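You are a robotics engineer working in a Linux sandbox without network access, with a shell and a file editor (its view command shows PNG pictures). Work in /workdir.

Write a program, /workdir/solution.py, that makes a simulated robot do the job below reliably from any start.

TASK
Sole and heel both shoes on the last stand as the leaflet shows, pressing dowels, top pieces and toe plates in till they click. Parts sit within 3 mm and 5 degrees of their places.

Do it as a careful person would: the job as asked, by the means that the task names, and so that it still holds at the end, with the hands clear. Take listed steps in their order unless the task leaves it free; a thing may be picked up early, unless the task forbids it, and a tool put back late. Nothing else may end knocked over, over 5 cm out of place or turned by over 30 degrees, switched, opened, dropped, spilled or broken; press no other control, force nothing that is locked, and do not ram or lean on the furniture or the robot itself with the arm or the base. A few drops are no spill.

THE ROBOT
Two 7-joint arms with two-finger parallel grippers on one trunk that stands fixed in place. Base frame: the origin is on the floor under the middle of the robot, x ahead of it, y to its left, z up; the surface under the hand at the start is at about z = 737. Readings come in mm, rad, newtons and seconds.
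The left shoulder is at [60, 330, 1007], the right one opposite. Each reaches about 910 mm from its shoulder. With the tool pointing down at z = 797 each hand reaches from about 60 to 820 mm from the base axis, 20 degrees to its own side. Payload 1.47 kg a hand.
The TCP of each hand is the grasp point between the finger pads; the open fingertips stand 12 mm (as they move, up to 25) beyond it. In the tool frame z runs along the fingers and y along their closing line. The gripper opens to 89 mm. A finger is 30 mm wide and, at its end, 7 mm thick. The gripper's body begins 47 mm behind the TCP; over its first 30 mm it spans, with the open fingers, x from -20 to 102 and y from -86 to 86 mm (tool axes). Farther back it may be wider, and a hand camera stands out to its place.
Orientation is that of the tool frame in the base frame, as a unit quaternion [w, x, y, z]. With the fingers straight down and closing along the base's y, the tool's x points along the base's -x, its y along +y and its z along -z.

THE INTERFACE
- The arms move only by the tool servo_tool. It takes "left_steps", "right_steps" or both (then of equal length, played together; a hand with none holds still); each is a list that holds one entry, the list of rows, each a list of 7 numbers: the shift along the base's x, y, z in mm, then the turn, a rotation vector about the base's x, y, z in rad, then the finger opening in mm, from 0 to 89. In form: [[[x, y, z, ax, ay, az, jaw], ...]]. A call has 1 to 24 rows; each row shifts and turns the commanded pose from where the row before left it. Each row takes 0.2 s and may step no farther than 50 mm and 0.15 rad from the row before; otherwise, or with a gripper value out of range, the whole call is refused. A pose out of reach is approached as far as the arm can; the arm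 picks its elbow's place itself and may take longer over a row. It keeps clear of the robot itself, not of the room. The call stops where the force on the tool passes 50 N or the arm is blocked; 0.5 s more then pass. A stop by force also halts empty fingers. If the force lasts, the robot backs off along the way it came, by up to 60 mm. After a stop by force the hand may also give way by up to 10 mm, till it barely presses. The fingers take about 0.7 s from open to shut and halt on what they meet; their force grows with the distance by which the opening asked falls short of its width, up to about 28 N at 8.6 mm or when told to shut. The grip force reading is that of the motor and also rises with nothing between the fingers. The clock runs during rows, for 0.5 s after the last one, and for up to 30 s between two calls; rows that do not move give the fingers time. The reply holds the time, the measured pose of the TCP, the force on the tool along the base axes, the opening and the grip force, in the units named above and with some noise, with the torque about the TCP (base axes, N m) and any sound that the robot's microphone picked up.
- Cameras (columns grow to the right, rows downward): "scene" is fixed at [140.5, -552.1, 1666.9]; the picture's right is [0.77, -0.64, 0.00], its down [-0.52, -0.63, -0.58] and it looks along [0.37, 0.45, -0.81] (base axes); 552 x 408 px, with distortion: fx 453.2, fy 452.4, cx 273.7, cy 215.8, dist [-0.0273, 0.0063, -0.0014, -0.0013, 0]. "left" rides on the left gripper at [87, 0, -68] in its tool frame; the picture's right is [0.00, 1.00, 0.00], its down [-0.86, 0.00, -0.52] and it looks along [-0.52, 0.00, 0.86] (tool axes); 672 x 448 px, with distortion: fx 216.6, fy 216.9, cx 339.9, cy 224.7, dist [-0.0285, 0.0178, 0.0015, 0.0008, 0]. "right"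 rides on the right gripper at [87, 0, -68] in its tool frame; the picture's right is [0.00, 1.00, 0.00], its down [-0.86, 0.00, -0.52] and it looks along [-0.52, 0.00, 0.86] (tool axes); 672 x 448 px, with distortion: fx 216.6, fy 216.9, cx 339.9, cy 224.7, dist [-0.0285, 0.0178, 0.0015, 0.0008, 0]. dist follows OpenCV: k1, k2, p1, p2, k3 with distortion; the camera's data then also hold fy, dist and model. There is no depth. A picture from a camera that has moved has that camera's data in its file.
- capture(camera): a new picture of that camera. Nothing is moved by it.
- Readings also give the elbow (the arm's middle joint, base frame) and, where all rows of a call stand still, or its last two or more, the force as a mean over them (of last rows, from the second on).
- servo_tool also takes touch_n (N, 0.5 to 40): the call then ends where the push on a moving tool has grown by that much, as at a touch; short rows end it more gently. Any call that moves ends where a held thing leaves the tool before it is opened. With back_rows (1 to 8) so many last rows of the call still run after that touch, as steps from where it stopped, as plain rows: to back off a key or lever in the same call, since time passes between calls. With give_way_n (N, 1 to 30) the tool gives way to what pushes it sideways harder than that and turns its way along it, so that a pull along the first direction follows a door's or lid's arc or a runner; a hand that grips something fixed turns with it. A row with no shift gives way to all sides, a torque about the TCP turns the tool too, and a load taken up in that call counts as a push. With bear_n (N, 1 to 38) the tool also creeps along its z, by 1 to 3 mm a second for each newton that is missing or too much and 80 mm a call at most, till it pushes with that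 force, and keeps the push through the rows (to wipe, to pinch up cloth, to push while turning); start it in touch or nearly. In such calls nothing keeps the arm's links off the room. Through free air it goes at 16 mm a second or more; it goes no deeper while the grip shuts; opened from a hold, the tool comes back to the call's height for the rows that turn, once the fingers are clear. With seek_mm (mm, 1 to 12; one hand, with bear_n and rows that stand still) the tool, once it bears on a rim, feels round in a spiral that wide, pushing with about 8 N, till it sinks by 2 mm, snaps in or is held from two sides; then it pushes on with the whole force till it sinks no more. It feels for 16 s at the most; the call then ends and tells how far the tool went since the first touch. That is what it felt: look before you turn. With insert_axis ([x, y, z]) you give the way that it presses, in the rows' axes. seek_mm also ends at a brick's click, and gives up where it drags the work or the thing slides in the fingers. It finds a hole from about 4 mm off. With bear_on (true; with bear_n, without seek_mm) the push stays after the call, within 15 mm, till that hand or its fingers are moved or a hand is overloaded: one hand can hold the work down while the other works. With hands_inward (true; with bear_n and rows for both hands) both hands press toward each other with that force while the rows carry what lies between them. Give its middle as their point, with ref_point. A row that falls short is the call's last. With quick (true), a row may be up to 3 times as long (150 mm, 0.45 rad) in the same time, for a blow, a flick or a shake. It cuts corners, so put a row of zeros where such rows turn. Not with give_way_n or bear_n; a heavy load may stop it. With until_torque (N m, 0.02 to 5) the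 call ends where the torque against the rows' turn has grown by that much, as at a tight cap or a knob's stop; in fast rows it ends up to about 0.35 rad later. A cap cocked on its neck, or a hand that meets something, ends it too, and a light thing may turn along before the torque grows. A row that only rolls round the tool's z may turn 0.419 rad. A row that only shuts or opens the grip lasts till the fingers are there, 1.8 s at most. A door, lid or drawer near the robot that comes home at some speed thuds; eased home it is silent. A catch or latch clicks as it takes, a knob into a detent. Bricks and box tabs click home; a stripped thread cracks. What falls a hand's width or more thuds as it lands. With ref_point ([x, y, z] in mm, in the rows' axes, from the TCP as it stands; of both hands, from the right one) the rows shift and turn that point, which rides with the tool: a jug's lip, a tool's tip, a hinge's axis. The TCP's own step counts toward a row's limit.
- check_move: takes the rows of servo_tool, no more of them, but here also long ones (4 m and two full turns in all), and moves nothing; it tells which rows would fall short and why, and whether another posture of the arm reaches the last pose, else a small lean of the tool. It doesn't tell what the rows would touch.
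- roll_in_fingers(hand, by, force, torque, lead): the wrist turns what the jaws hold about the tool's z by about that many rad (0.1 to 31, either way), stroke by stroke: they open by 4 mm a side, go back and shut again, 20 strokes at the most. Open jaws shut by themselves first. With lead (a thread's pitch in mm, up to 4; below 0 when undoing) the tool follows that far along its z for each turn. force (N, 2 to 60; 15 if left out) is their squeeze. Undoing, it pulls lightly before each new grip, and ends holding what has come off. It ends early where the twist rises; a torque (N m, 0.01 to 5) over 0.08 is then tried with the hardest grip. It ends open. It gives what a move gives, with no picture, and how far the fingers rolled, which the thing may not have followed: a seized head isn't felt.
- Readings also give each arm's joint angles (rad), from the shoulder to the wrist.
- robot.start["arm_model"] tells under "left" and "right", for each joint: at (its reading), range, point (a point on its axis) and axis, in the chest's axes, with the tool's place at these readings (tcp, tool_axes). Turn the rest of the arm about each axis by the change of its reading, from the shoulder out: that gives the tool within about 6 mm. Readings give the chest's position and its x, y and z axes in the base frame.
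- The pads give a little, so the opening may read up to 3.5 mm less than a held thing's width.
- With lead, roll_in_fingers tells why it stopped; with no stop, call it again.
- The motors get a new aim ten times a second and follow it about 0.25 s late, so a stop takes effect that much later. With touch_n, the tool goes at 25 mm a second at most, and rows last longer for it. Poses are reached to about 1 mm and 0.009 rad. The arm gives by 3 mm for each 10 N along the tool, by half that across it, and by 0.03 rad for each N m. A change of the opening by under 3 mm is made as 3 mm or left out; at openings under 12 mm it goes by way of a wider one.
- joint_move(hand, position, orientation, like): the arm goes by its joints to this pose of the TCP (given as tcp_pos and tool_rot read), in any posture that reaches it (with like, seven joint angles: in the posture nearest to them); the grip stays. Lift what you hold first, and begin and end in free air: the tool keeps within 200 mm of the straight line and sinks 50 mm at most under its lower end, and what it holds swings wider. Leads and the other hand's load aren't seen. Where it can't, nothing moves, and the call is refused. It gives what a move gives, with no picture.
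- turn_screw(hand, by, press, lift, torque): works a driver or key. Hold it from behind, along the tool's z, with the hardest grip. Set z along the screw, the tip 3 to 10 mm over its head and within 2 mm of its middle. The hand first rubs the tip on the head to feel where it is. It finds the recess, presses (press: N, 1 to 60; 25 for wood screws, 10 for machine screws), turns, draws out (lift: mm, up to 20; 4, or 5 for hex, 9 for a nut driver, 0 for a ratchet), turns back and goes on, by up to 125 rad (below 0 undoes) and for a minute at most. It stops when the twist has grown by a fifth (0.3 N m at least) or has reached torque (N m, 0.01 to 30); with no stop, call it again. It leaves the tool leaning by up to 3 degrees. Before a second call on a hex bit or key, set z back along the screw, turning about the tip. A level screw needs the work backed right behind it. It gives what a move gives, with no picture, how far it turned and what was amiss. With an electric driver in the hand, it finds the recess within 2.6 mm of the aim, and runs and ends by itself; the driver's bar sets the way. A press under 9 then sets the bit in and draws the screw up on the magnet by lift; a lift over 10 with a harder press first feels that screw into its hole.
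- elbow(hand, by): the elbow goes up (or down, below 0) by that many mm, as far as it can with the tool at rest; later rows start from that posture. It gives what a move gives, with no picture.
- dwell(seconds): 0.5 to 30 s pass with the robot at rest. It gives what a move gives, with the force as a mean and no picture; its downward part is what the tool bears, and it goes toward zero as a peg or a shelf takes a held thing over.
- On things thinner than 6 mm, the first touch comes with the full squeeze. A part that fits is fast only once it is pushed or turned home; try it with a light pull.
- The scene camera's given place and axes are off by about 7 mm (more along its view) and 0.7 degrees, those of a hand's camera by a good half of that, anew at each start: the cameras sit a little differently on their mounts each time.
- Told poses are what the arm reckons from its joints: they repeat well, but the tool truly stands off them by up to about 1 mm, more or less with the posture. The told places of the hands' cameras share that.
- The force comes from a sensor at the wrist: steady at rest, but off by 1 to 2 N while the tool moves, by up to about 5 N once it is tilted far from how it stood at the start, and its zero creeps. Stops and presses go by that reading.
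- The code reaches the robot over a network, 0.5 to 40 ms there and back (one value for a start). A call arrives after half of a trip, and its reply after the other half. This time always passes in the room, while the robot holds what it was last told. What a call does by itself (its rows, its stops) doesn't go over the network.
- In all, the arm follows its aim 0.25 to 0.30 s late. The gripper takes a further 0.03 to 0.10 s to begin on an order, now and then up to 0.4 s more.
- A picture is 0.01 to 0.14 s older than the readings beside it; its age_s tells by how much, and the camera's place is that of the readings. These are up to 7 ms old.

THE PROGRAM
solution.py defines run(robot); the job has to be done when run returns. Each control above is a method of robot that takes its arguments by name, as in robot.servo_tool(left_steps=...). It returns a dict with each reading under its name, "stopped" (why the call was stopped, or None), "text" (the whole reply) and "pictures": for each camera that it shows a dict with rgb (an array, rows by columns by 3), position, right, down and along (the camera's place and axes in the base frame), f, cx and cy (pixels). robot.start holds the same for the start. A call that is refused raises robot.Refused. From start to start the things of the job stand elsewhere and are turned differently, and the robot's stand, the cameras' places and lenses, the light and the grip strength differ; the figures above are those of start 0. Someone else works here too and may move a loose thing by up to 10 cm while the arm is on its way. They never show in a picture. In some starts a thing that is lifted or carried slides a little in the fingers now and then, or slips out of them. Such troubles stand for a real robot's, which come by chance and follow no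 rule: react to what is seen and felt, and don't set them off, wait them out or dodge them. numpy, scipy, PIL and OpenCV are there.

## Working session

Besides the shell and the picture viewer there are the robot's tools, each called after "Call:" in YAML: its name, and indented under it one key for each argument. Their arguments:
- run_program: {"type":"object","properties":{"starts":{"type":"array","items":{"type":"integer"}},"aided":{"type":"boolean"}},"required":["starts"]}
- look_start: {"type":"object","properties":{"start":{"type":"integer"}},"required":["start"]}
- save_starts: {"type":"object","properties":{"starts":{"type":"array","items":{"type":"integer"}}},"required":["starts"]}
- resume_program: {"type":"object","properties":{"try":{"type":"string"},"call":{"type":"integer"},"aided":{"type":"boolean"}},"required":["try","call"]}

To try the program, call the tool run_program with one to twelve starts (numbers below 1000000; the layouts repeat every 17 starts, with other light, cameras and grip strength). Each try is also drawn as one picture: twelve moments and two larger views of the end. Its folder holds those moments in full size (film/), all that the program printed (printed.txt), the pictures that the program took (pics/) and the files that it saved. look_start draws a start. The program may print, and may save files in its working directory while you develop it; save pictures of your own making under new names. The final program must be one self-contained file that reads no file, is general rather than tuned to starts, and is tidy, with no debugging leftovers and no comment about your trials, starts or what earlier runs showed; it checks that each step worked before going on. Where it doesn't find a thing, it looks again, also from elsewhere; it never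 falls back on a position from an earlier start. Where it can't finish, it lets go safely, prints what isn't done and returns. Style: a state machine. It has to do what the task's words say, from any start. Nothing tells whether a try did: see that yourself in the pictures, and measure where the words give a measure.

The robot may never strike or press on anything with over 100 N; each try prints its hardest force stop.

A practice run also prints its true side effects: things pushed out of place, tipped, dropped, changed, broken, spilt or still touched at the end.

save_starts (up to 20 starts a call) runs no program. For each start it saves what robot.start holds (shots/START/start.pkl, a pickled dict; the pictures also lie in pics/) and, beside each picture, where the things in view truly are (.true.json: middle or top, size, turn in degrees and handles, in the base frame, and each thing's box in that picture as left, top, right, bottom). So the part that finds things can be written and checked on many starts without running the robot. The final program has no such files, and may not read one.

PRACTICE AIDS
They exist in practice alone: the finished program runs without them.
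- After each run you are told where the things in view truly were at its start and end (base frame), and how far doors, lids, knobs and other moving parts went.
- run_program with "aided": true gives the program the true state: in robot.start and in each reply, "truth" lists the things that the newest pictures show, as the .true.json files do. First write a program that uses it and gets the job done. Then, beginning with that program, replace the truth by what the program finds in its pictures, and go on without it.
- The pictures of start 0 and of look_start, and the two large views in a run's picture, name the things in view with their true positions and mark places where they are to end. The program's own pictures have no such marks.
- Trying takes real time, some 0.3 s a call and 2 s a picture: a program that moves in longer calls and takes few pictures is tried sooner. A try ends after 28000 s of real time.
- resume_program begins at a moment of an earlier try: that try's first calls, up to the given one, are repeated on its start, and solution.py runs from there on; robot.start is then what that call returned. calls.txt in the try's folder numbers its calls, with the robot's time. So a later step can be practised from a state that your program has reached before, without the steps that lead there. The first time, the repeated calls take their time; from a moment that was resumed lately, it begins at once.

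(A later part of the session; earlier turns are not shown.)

```bash
cd /workdir && ls && wc -l src/* && cat src/f_job.py
```

```text
ap.py
ba.py
build.py
bx.py
c1.py
cp.py
crop.py
cs.py
cz.py
dbg.py
dr.py
ds.py
dv.py
dw.py
e1.py
e2.py
e3.py
e4.py
e5.py
e6.py
e7.py
ed.py
ex1.py
ex2.py
ex3.py
fk.py
geo.py
gl.sh
h1.py
h2.py
h3.pkl
h3.py
h4.py
lg.py
lib0.py
m0.py
m1.py
m1b.py
m2.py
m3.py
mc.out
mc.py
mont.py
o1.txt
o2.txt
off.py
parts.pkl
pics
runs
shoe11.pkl
shoe6.pkl
shots
show.py
sm.py
solution.py
src
src_v1
src_v2
src_v3
src_v4
src_v5
src_v6
src_v7
stands.pkl
start0
t1.py
t10.py
t11.py
t12.py
t13.py
t14.py
t15.py
t16.py
t17.py
t18.py
t19.py
t2.py
t20.py
t21.py
t22.py
t23.py
t3.py
t30.py
t31.py
t32.py
t33.py
t34.py
t35.py
t36.py
t37.py
t38.py
t39.py
t4.py
t40.py
t41.py
t42.py
t43.py
t44.py
t45.py
t46.py
t47.py
t48.py
t49.py
t5.py
t50.py
t51.py
t52.py
t53.py
t54.py
t55.py
t56.py
t57.py
t58.py
t59.py
t6.py
t60.py
t61.py
t62.py
t63.py
t64.py
t65.py
t66.py
t67.py
t7.py
t8.py
t9.py
tr.py
v
x1.py
x10.py
x2.py
x3.py
x4.py
x5.py
x6.py
x7.py
x8.py
x9.py
z.py
   117 src/a_geometry.py
   291 src/b_shapes.py
   463 src/c_vision.py
   269 src/d_arm.py
   460 src/e_bench.py
   603 src/f_job.py
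  2203 total
# ---------------------------------------------------------------- the job

# A step of the leaflet on one shoe: the part's place in the shoe's axes, how far it slides along
# its z to get there, and whether it has to click.
Step = namedtuple("Step", "side shape place entry clicks")

# Where to look for a missing part: a point in the stand's axes, and the camera's lean from there.
SEARCH_ROUND = [
    ((130, 90, -115), (0, 1.2)), ((130, -90, -115), (0, -1.2)), ((60, 450, -115), (0, 0)),
    ((60, -450, -115), (0, 0)), ((300, 130, -115), (0, 0)), ((260, -200, -115), (0, 0)),
    ((-40, 200, -115), (0, 0)), ((-40, -200, -115), (0, 0)), ((270, 420, -115), (0, 0)),
    ((220, -450, -115), (0, 0)), ((-40, 0, -115), (-0.4, 0)), ((210, 0, -115), (0.7, 0)),
    ((100, 0, 12), (0, 0)), ((130, 280, -110), (0, 0)), ((110, -280, -110), (0, 0))]
MOST_SETBACKS = 13                        # in any one step


def leaflet_steps():
    """Every step, on both shoes before the next; the shoes take turns to be first."""

    def stages(side):
        toe = frame(TOE_HOLE[0], MIRROR[side] * TOE_HOLE[1], RISE + 9)
        return [[Step(side, SHANK, frame(87, 0, rise(87), pitch=-SLOPE), 3.5, False)],
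                [Step(side, CORKS[side], frame(z=RISE), 4.0, False)],
                [Step(side, DOWEL, frame(x, 0, 7), 13.0, True) for x in DOWEL_HOLES],
                [Step(side, SOLES[side], frame(z=5), 27.0, False)],
                [Step(side, DARK_LIFT, frame(z=11), 22.0, False)],
                [Step(side, PALE_LIFT, frame(z=17), 16.0, False)],
                [Step(side, DARK_LIFT, frame(z=23), 10.0, False)],
                [Step(side, TOP_PIECE, frame(z=32), 4.5, True)],
                [Step(side, TOE_PLATE, toe, 12.0, True)]]

    steps = []
    for number, (right, left) in enumerate(zip(stages("right"), stages("left"))):
        steps += left + right if number % 2 else right + left
    return steps


class Job:
    """The state machine: each state is a method that returns the next state."""

    def __init__(self, robot):
        self.link = Link(robot)
        self.arms = {side: Arm(self.link, side) for side in ("left", "right")}
        self.steps = leaflet_steps()
        self.bench = self.arm = self.hold = None
        self.errand = None                # what is to be done with the part once it is gripped
        self.held = None                  # the pose of the part in the tool's axes
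        self.place = None                 # where it is to be inserted, in the shoe's axes
        self.target = None                # the same in the base frame, as last seen
        self.failures = []                # the hold of each setback in this step
        self.visited = []                 # the eye points from which its part has been looked for
        self.unsurveyed = []              # the sides of the bench that have to be looked over
        self.wary = False                 # whether the last way was barred
        self.presses = 0

    def run(self, state):
        while state:
            try:
                state = state()
            except Setback as setback:
                print("Setback:", setback)
                state = self.recover

    # -- helpers

    @property
    def step(self):
        return self.steps[0]

    @property
    def part(self):
        return self.hold.part

    @property
    def shoe(self):
        return shoe_on(self.arm.stand, self.step.side)

    @property
    def normal(self):
        return (self.shoe @ self.step.place)[:3, 2]

    @property
    def entry(self):
        """The pose down to which the part is brought in the fingers."""
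        return self.shoe @ self.step.place @ frame(z=min(self.step.entry, 7) - 1)

    @property
    def soled(self):
        return any(part.shape is SOLES[self.step.side] for part in self.bench.fitted)

    def loose(self, shape):
        return [part for part in self.bench.loose if part.shape is shape]

    def missing(self):
        """The shapes of which fewer are known than needed."""
        needed = [step.shape for step in self.steps]
        return [shape for shape in dict.fromkeys(needed) if len(self.loose(shape)) < needed.count(shape)]

    def holding(self):
        """Whether the part is in the fingers; in a makeshift grip it may have turned to a narrower side."""
        if self.held is None:
            return False
        grip = self.hold.grip
        return (grip.width - 5.5 if grip.at else 3) < self.arm.opening < grip.width + 3.5

    def times_failed(self, hold):
        """How often this hold has failed in this step; another by the same grip counts as half."""
        return sum(1 if (other.arm, other.manner[:2]) == (hold.arm, hold.manner[:2]) else 0.5
                   for other in self.failures if other and other.grip[:3] == hold.grip[:3])

    def travel(self, goal, step=32.0):
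        """Take the hand to a pose by a free way; where it can't get there, take it back."""
        arm, carrying = self.arm, self.held is not None
        load = apply(self.held, self.part.shape.cloud[::3]) if carrying else None
        obstacles = self.bench.obstacles(self.part if carrying else None)
        start = arm.tool
        for _ in range(3):
            arm.aim = arm.tool
            poses, tight = route(arm, goal, obstacles, load)
            if tight: print("tight")  # DEBUG
            stopped = arm.move(poses, step, rest=1, **({"touch_n": 10} if tight or self.wary else {}))
            push = arm.reading("contact_force")
            self.wary = bool(stopped) or norm(push) > 8
            if norm(push) > 8:
                arm.move([shifted(arm.tool, 15 * unit(push))])
                raise Setback("the hand has met something")
            if step > 30:
                arm.raise_elbow()
            if stopped and "fell short" not in stopped:
                raise Setback(stopped)
            if arm.miss(goal) < 8:
                return
        arm.move(route(arm, start, obstacles, load)[0], touch_n=6)
        arm.move([arm.within_reach(shifted(arm.tool, max((arm.rest - arm.tool)[2, 3], 0) * UP))], touch_n=6)
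        if clearance(arm, arm.tool, arm.jaw, obstacles, load) > 70:
            arm.unwind()
        raise Setback("the arm does not get there")

    def use(self, arm):
        """Bring the other arm to rest, and this one into an easy posture if it has wound itself up."""
        if self.arm not in (None, arm):
            self.travel(self.arm.rest)
        self.arm = arm
        if abs(arm.joints[[0, 2, 4]]).max() > 110:
            self.travel(arm.rest)
            arm.unwind()

    def look(self):
        return self.arm.look(self.bench.fixtures())

    def scan(self, point, distance, direction=UP):
        """Two views of a point from either side of a direction, or none where the arm can't."""
        arm = self.arm
        aside = unit(np.cross(UP, point - arm.shoulder + 1e4 * direction))
        tools = [viewpoint(arm, point, point + distance * unit(direction + way * aside),
                           self.bench.obstacles()) for way in (-0.25, 0.25)]
        if any(tool is None for tool in tools):
            return []
        arm.jaw, views = WIDE_OPEN, []
        for tool in sorted(tools, key=lambda t: norm(t[:3, 3] - arm.tool[:3, 3])):
            self.travel(tool)
            views.append(self.look())
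        return views

    def next_lookout(self):
        """The point and the eye of the next look for the step's part: leads first, then a round."""
        bench, shape = self.bench, self.step.shape
        known = [part for part in bench.loose + bench.fitted if part.shape is shape]
        leads = ((lead.point, lead.point + lead.distance * open_side(lead.point, bench.fixtures()))
                 for lead in bench.leads if lead.shape is shape
                 and all(norm(lead.point - part.centre) > 25 for part in known))
        rounds = (apply(bench.stand, [point, point + distance * unit(np.r_[lean, 1.0])])
                  for distance in (230, 300) for point, lean in SEARCH_ROUND)
        for point, eye in itertools.chain(leads, rounds):
            if all(norm(eye - other) > 45 for other in self.visited):
                return point, eye
        return None

    def errands(self, part):
        """What may be done with a part, the shortest detour first: its cost, its kind and the ways."""
        shape, entry, arms, obstacles = part.shape, self.entry, self.arms.values(), self.bench.obstacles(part)
        takes = takes_by(shape.grips, arms, part)
        if self.step.entry <= 4 and shape.apart(part.pose, self.shoe @ self.step.place) < 3.5:
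            raised = ways_to_hold(takes, Part(shape, entry), obstacles, [entry])
            yield 0, "press", (hold._replace(part=part) for hold in raised)
        yield 0, "insert", ways_to_hold(takes, part, obstacles, [entry])
        if shape is not DOWEL:
            rolled = takes_by(shape.grips, arms, part, (-7, -4, 4, 7))
            yield 40, "insert", ways_to_hold(rolled, part, obstacles, [entry])
        if shape not in SOLES.values():
            ball, heel = self.shoe @ frame(160, 0, RISE + 5 * self.soled), self.shoe @ frame(16, 0, 32)
            stops = stopovers(arms, part, obstacles, entry, [ball, heel] if shape is TOE_PLATE else [ball])
            takes += takes_by(END_GRIPS.get(shape, []), arms, part)
            yield 120, "set down", ways_to_hold(takes, part, obstacles, stops)
            if shape is TOE_PLATE:
                askew = [entry @ frame(yaw=yaw) for yaw in range(45, 360, 45)]
                yield 180, "insert", ways_to_hold(takes, part, obstacles, askew)
            takes = list(makeshift_takes(arms, part, obstacles))
            yield 180, "set down", ways_to_hold(takes, part, obstacles, stops)
            rest = min(shape.rests, key=lambda pitch: tilt_of(part.pose @ frame(pitch=-pitch)))
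            stops = [shifted(shape.lying(ball, yaw, rest), 4 * UP) for yaw in range(0, 360, 45)]
            yield 280, "set down", ways_to_hold(takes, part, obstacles,
                                                [stop for stop in stops if shape.apart(stop, part.pose) > shape.radius])
        if isinstance(shape, Sheet):
            yield 280, "slide", ways_to_slide(arms, part, self.bench, entry)
        for rank, other in enumerate(self.bench.neighbours(part)):
            takes, spots = takes_by(other.shape.grips, arms, other), self.bench.free_spots(other, part)
            yield 330 + 50 * rank, "set down", ways_to_hold(takes, other, self.bench.obstacles(other), spots)

    def seen_shoe(self, view, pose):
        """The shoe's pose as a view shows it, in which the part is at the given pose."""
        side, soled = self.step.side, self.soled
        view.hide([apply(pose, self.part.shape.cloud)])
        mark, offset = (SOLES[side], frame(z=5)) if soled else (SHOES[side], frame())
        seen = surest(fit(mark, [view], self.shoe @ offset @ frame(yaw=yaw), [1, 1, 0.6, 0.2, 0.2, 1 if soled else 0.3], 3)
                      for yaw in ((0, -1.5, 1.5) if soled else (0,)))
        return seen.pose @ inverse(offset) if seen.quality > 0.75 and seen.seen > 0.2 else self.shoe

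    def lose_part(self):
        """Forget where the part is, and look for it first where it may have fallen."""
        bench, part = self.bench, self.part
        if self.held is not None:
            part.pose, self.held = self.arm.tool @ self.held, None
        high, low = np.r_[part.centre[:2], bench.stand[2, 3] + 15], np.r_[part.centre[:2], bench.level + 12]
        leads = [Lead(part.shape, low, 200), Lead(part.shape, low, 290)]
        if part.centre[2] > high[2] - 30 and bench.fixtures().distance(high[None]) < 60:
            leads.insert(0, Lead(part.shape, high, 170))
        bench.loose.remove(part)
        bench.leads, self.visited = leads + bench.leads, []

    def let_go(self):
        self.part.pose, self.held = self.arm.tool @ self.held, None
        self.arm.let_go(self.hold.opening)
        self.arm.draw_back(self.hold.grip.bite + 16)

    def lay_down(self, pose):
        """Bring the part over a pose, lower it till it touches, and let it go."""
        arm, goal = self.arm, pose @ inverse(self.held)
        self.travel(arm.within_reach(shifted(goal, 30 * UP)))
        arm.settle(shifted(goal, 20 * UP), touch_n=4)
        arm.move([shifted(goal, -8 * UP)], step=1.5, touch_n=4)
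        self.let_go()

    # -- states

    def find_stand(self):
        """Find the shoes in the hand cameras' pictures; where they don't show, look from elsewhere."""
        sightings = []
        for arm in self.arms.values():
            if self.failures:
                shift = [220 + 25 * len(self.failures), 130 * MIRROR[arm.side], 80]
                arm.move(arm.sweep(arm.tool, shifted(DOWN, arm.shoulder + shift)), rest=1)
            view = arm.look()
            plane = frame(550, 0, arm.shoulder[2] - 140)
            sightings += [fit(STAND, [view], guess, [20, 20, 15, 0.7, 0.7, 8], 14)
                          for guess in sheet_guesses(STAND, view, plane, 330, np.arange(0, 360, 6), 2)]
        best = surest(sightings)
        if best is None or best.quality < 0.65:
            raise Setback("the shoes are not in sight")
        self.bench = Bench(frame(*best.pose[:3, 3], yaw_of(best.pose)))
        for arm in self.arms.values():
            arm.room = self.bench.fixtures()
        self.arm = self.arms["right"]
        return self.calibrate

    def calibrate(self):
        """Look at the shoes from four sides and touch one, to learn how the camera truly sits."""
        arm = next(arm for arm in self.arms.values() if arm.stand is None)
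        self.use(arm)
        stand, sightings = self.bench.stand, []
        bearing = np.degrees(np.arctan2(*(stand[:3, 3] - arm.shoulder)[1::-1]))
        arm.jaw = WIDE_OPEN
        for x, y, twist, pitch in ((20, 80, 100, 0), (160, 60, 0, -25), (90, 0, -100, -20), (20, -10, 0, 0)):
< truncated lines 421-436 >
...ed = arm.move([shifted(touch, -8 * UP)], step=1.2, touch_n=3)
        felt = arm.tool[2, 3] - tip_reach(0)
        arm.draw_back(40)
        if not touched:
            raise Setback("the shoe is not felt where it is seen")
        arm.fix, arm.stand = calibrate(sightings, arm.fix, stand, felt)
        self.bench.stand = arm.stand
        self.unsurveyed.append(arm.side)
        return self.find

    def survey(self):
        """Find the leaflet, the mat and the parts on one side of the bench."""
        side, bench = self.unsurveyed.pop(), self.bench
        self.use(self.arms[side])
        point = apply(bench.stand, (120, -MIRROR[side] * 290, RAIL_HEIGHT - SHOE_HEIGHT))
        views = self.scan(point, 310)
        if views:
            bench.note_leaflet(views)
            bench.note_parts({shape for shape, _ in mat_places(side)} - {DOWEL}, views, point, 330)
            bench.note_mat(side)
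            bench.note_parts([DOWEL, TOE_PLATE], views, point, 330)
        return self.find

    def find(self):
        if self.unsurveyed:
            return self.survey
        if any(arm.stand is None for arm in self.arms.values()):
            return self.calibrate
        if self.step.shape in self.missing() and self.next_lookout():
            return self.search
        return self.plan if self.loose(self.step.shape) else self.give_up

    def search(self):
        point, eye = self.next_lookout()
        self.visited.append(eye)
        self.use(min(self.arms.values(), key=lambda arm: norm(eye - arm.shoulder)))
        views = self.scan(point, norm(eye - point), unit(eye - point))
        if views:
            self.bench.follow_mats(views)
            self.bench.note_parts(self.missing(), views, point, 200, strayed=True)
        return self.find

    def plan(self):
        """Choose a part, where to bring it and how to hold it."""
        shape, bench = self.step.shape, self.bench
        parts = self.loose(shape)
        parts = [part for part in parts if part.centre[2] > bench.level + 80] or parts
        best, self.hold = np.inf, None
        for part in parts:
            for detour, errand, holds in self.errands(part):
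                for hold in holds if detour < best else []:
                    cost = detour + hold.cost + 40 * self.times_failed(hold)
                    if cost < best:
                        best, self.hold, self.errand = cost, hold, errand
                if best < detour + 110:
                    break
        if self.hold is None:
            for part in parts:
                bench.loose.remove(part)
                bench.leads.insert(0, Lead(shape, part.centre, 150))
            raise Setback(f"there is no way to take the {shape.name}")
        self.part.pose = self.hold.pick
        self.place = self.step.place @ inverse(self.entry) @ self.hold.put
        self.use(self.hold.arm)
        return self.approach

    def approach(self):
        """Look at the part from beside its grip and from just over it."""
        arm, hold, part = self.arm, self.hold, self.part
        obstacles, beside = self.bench.obstacles(part), lookout(hold, self.bench.obstacles())
        if beside is None:
            views = self.scan(part.centre, 170, open_side(part.centre, obstacles)) or [self.look()]
        else:
            arm.jaw = hold.opening
            self.travel(beside)
            views = [arm.look(obstacles)]
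        seen = fit(part.shape, views, part.pose, [5, 5, 2, 1, 1, 8], 5)
        if seen.quality > 0.6:
            arm.jaw = hold.opening
            self.travel(arm.within_reach(seen.pose @ hold.tool @ frame(z=-hold.grip.bite - 14)), step=14)
            closer = fit_resting(part.shape, views + [arm.look(obstacles)], seen.pose, 3)
            seen = seen if seen.quality > 0.8 and 0.55 < closer.quality < seen.quality - 0.17 else closer
        if seen.quality <= 0.6:
            self.lose_part()
            raise Setback(f"the {part.shape.name} is not where it was")
        part.pose = seen.pose
        if angle_between(seen.pose[:3, 2], hold.pick[:3, 2]) > 20:
            self.hold = None
            raise Setback(f"the {part.shape.name} does not lie as it seemed to")
        self.hold, self.target, self.presses = hold._replace(pick=seen.pose), self.shoe @ self.place, 0
        return {"slide": self.slide, "press": self.inspect}.get(self.errand, self.grasp)

    def grasp(self):
        arm, hold = self.arm, self.hold
        if arm.settle(hold.pick @ hold.tool, touch_n=5) and arm.miss(hold.pick @ hold.tool) > 0.6 * hold.grip.bite:
            arm.draw_back(10)
            raise Setback("the fingers do not get round the part")
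        self.held = inverse(arm.tool) @ hold.pick
        self.held[1, 3] = inverse(hold.tool)[1, 3]
        arm.grip(hold.grip.width if hold.grip.at else 0)
        if self.holding():
            arm.move(way_to_lift(arm, self.part, self.bench), step=8)
        if not self.holding():
            raise Setback("the grip has missed")
        return self.carry

    def slide(self):
        """Push the part along the bench with shut fingers; its mat may be dragged along."""
        arm, hold, part, bench = self.arm, self.hold, self.part, self.bench
        way = (part.shape.centre(hold.put) - part.centre) * [1, 1, 0]
        arm.grip(0)
        if arm.move([hold.pick @ hold.tool], step=2, touch_n=3):
            arm.draw_back(1)
        arm.move([shifted(arm.aim, way)], step=3, touch_n=10)
        arm.draw_back(20)
        part.pose = shifted(part.pose, way)
        for side, mat in bench.mats.items():
            if norm(mat[:3, 3] - part.centre) < 220 + part.shape.radius:
                bench.loose = [other for other in bench.loose
                               if other is part or abs(apply(inverse(mat), other.centre)).max() > 165]
                self.unsurveyed.append(side)
        return self.start_afresh

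    def carry(self):
        if self.errand != "insert":
            return self.set_down
        over = shifted(self.shoe @ self.place, (self.step.entry + 16) * self.normal)
        self.travel(self.arm.within_reach(over @ inverse(self.held)))
        return self.align

    def set_down(self):
        self.lay_down(self.hold.put)
        return self.start_afresh

    def start_afresh(self):
        if self.part.shape is self.step.shape:
            self.lose_part()
        self.hold = None
        return self.recover

    def align(self):
        """See how the part sits in the fingers and where its place is, in one picture."""
        arm, shape = self.arm, self.part.shape
        view = self.look()
        if not self.holding():
            raise Setback(f"the {shape.name} has left the fingers")
        if shape is not DOWEL:
            squash = min(arm.opening / self.hold.grip.width, 1) if shape is TOP_PIECE else 1
            seen = fit_held(shape, view, arm.tool, self.held, squash)
            if seen.quality < 0.5:
                raise Setback(f"the {shape.name} sits badly in the fingers")
            if shape.apart(seen.pose, self.held) > 1.2: print("slid", (arm.tool @ (seen.pose - self.held))[:3] @ np.r_[shape.middle, 1], turn_vector(seen.pose @ inverse(self.held)))  # DEBUG
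            self.held = seen.pose
        self.target = self.seen_shoe(view, arm.tool @ self.held) @ self.place
        return self.insert

    def insert(self):
        """Lower the part into its place; feel round for the hole where it stays on the rim."""
        arm, step, normal = self.arm, self.step, self.normal
        goal = self.target @ inverse(self.held)
        pegged, enough = step.entry > 4, 7.3 if step.shape is DOWEL else 3.0

        def short():
            return (arm.tool - goal)[:3, 3] @ normal

        def stuck():
            return pegged and short() > enough and self.holding()

        self.link.clicks = 0
        arm.settle(shifted(goal, (step.entry + 2.5) * normal), touch_n=6)
        arm.move([shifted(goal, (step.entry - 5) * normal)], step=1, touch_n=4)
        inward = -arm.outward(goal) * (step.shape is DOWEL)       # a tight fit makes the arm give outward
        for _ in range(2):
            if stuck():
                arm.move([shifted(goal, (short() - 3) * normal + 0.8 * inward), shifted(goal, -3 * normal + 2 * inward)],
                         step=2, touch_n=8)
        if stuck() and short() < step.entry - 2 and step.shape is TOE_PLATE:
            goal = self.shoe @ self.place @ inverse(self.held)    # the pin draws the sole's toe along
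            arm.move([shifted(goal, (short() + 1) * normal), shifted(goal, -3 * normal)], step=1, touch_n=8)
            print("drawn", round(short(), 1))  # DEBUG
        if stuck() and short() < step.entry - 2:
            print("wiggle", round(short(), 1))  # DEBUG
            arm.bear(11)
            arm.bear(1)
        if stuck() and short() > step.entry - 6:
            print("seek", round(short(), 1))  # DEBUG
            arm.move([], rest=3, bear_n=10, seek_mm=5 if short() > step.entry - 2 else 2, insert_axis=(-normal).tolist())
            arm.bear(1)
        print("short", self.part.shape.name, round(short(), 1))  # DEBUG
        if not self.holding() or short() > (0.75 * step.entry if pegged else step.entry + 4):
            arm.draw_back(step.entry + 10)
            raise Setback(f"the {step.shape.name} does not go in")
        return self.release

    def release(self):
        part = self.part
        self.let_go()
        if part.shape is not DOWEL:
            return self.inspect
        if self.hold.grip is not DOWEL.grips[0]:
            part.pose = self.target
            holds = ways_to_hold(takes_by(DOWEL.grips[:1], [self.arm], part), part, self.bench.fixtures(), [part.pose])
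            self.hold = min(holds, key=lambda hold: hold.cost, default=self.hold)
            self.target = DOWEL.twin_near(self.target, self.hold.put)
        return self.press

    def inspect(self):
        """See where the part has come to lie; one that lies far off is taken up again."""
        part, shape = self.part, self.part.shape
        if shape is TOE_PLATE:
            views = self.scan(part.centre, 150) or [self.look()]
            seen = surest(fit(shape, views, self.target @ frame(z=1, yaw=yaw), [2, 2, 2, 0.3, 0.3, 10], 4)
                          for yaw in (0, -15, 15))
        else:
            views = [self.look()]
            seen = fit(shape, views, self.target, [3, 3, 2, 0.3, 0.3, 4], 5)
        self.target = shape.twin_near(self.seen_shoe(views[-1], seen.pose) @ self.step.place, seen.pose)
        print("seen", round(seen.quality, 2), shape.centre(seen.pose) - shape.centre(self.target), turn_vector(seen.pose @ inverse(self.target)))  # DEBUG
        if seen.quality < (0.78 - 0.04 * len(self.failures) if shape is TOE_PLATE else 0.5) and not self.link.clicks:
            self.lose_part()
            raise Setback(f"the {shape.name} is not in its place")
        part.pose = seen.pose
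        askew = abs(yaw_of(inverse(self.target) @ seen.pose))
        if shape is TOE_PLATE and askew > 2.0 + 0.3 * len(self.failures):
            self.hold = None
            raise Setback(f"the {shape.name} sits askew")
        return self.press

    def press(self):
        """Press the part home with the fingertips, and feel how high it stands."""
        arm, part, hold, clicks = self.arm, self.part, self.hold, self.step.clicks
        spread = 0.0 if clicks else max(hold.grip.width - 18, 0)
        home = self.target @ tool_on(part.shape, hold.grip._replace(width=spread, bite=0.1), hold.manner._replace(roll=0))

        def height():
            return (arm.tool - home)[:3, 3] @ self.normal

        if height() < 8:
            arm.draw_back(14 - height())
        arm.jaw = spread
        if arm.miss(home) > 35 or norm(turn_vector(home @ inverse(arm.tool))) > 15:
            self.travel(arm.within_reach(shifted(home, 18 * UP)))
        arm.move([shifted(home, 14 * UP)], rest=4)
        arm.aim = blend(arm.aim, arm.tool, 0.8)
        arm.move([shifted(home, -6 * UP)], step=2, touch_n=4)
        print("before", round(height(), 1))  # DEBUG
        cocked = part.shape is DOWEL and height() > 8.5
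        if clicks and height() > -2 and not cocked:
            arm.push_till_click()
            if arm.load: print("pressed", self.link.clicks, arm.load, round(height(), 1))  # DEBUG
        elif height() > 1.2 and not cocked:
            dragged = self.target @ inverse(part.pose) @ arm.tool
            dragged = shifted(dragged, (arm.tool - dragged)[2, 3] * UP)
            spiral = [shifted(dragged, apply(frame(yaw=yaw), (1.5 + yaw / 340, 0, 0))) for yaw in range(0, 720, 45)]
            arm.load = 3 + 4 * self.presses
            arm.move([dragged, *spiral, dragged], step=3, bear_n=arm.load, insert_axis=[0, 0, -1])
            print("rubbed", round(height(), 1))  # DEBUG
        felt = height()
        arm.draw_back(14)
        if (self.link.clicks and felt < 2.2) if clicks else felt < 1.2:
            return self.next_step
        self.presses += 1
        if felt < -2:
            self.lose_part()
        if felt < -2 or cocked or self.presses > 2:
            raise Setback(f"the {part.shape.name} does not go home")
        arm.jaw = hold.opening
        arm.move([arm.within_reach(shifted(home, 22 * UP))], rest=3)
        return self.press if part.shape is DOWEL else self.inspect

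    def next_step(self):
        self.part.pose = self.shoe @ self.step.place
        self.bench.loose.remove(self.part)
        self.bench.fitted.append(self.part)
        self.steps.pop(0)
        self.hold, self.failures, self.visited = None, [], []
        return self.find if self.steps else self.finish

    def recover(self):
        """Go on from where a setback has left things."""
        self.failures.append(self.hold)
        if len(self.failures) > MOST_SETBACKS:
            return self.give_up
        if self.holding():
            if sum(other is self.hold for other in self.failures) > 1:
                self.hold, self.errand = self.hold._replace(put=self.hold.pick), "set down"
            return self.carry
        if self.held is not None:
            self.let_go()
            self.lose_part()
        self.hold = None
        return self.find if self.bench else self.find_stand

    def give_up(self):
        print("Not done:", ", ".join(f"{step.shape.name} ({step.side} shoe)" for step in self.steps))
        if self.holding():
            with contextlib.suppress(Setback):
                self.lay_down(self.hold.pick)
        if self.holding():
            with contextlib.suppress(Setback):
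                self.arm.aim = self.arm.tool
                self.arm.move([shifted(self.arm.tool, -200 * UP)], step=4, touch_n=4)
                self.let_go()
        return self.finish

    def finish(self):
        with contextlib.suppress(Setback):
            if self.arm:
                self.travel(self.arm.rest)
        return None


def run(robot):
    job = Job(robot)
    job.run(job.find_stand)
```

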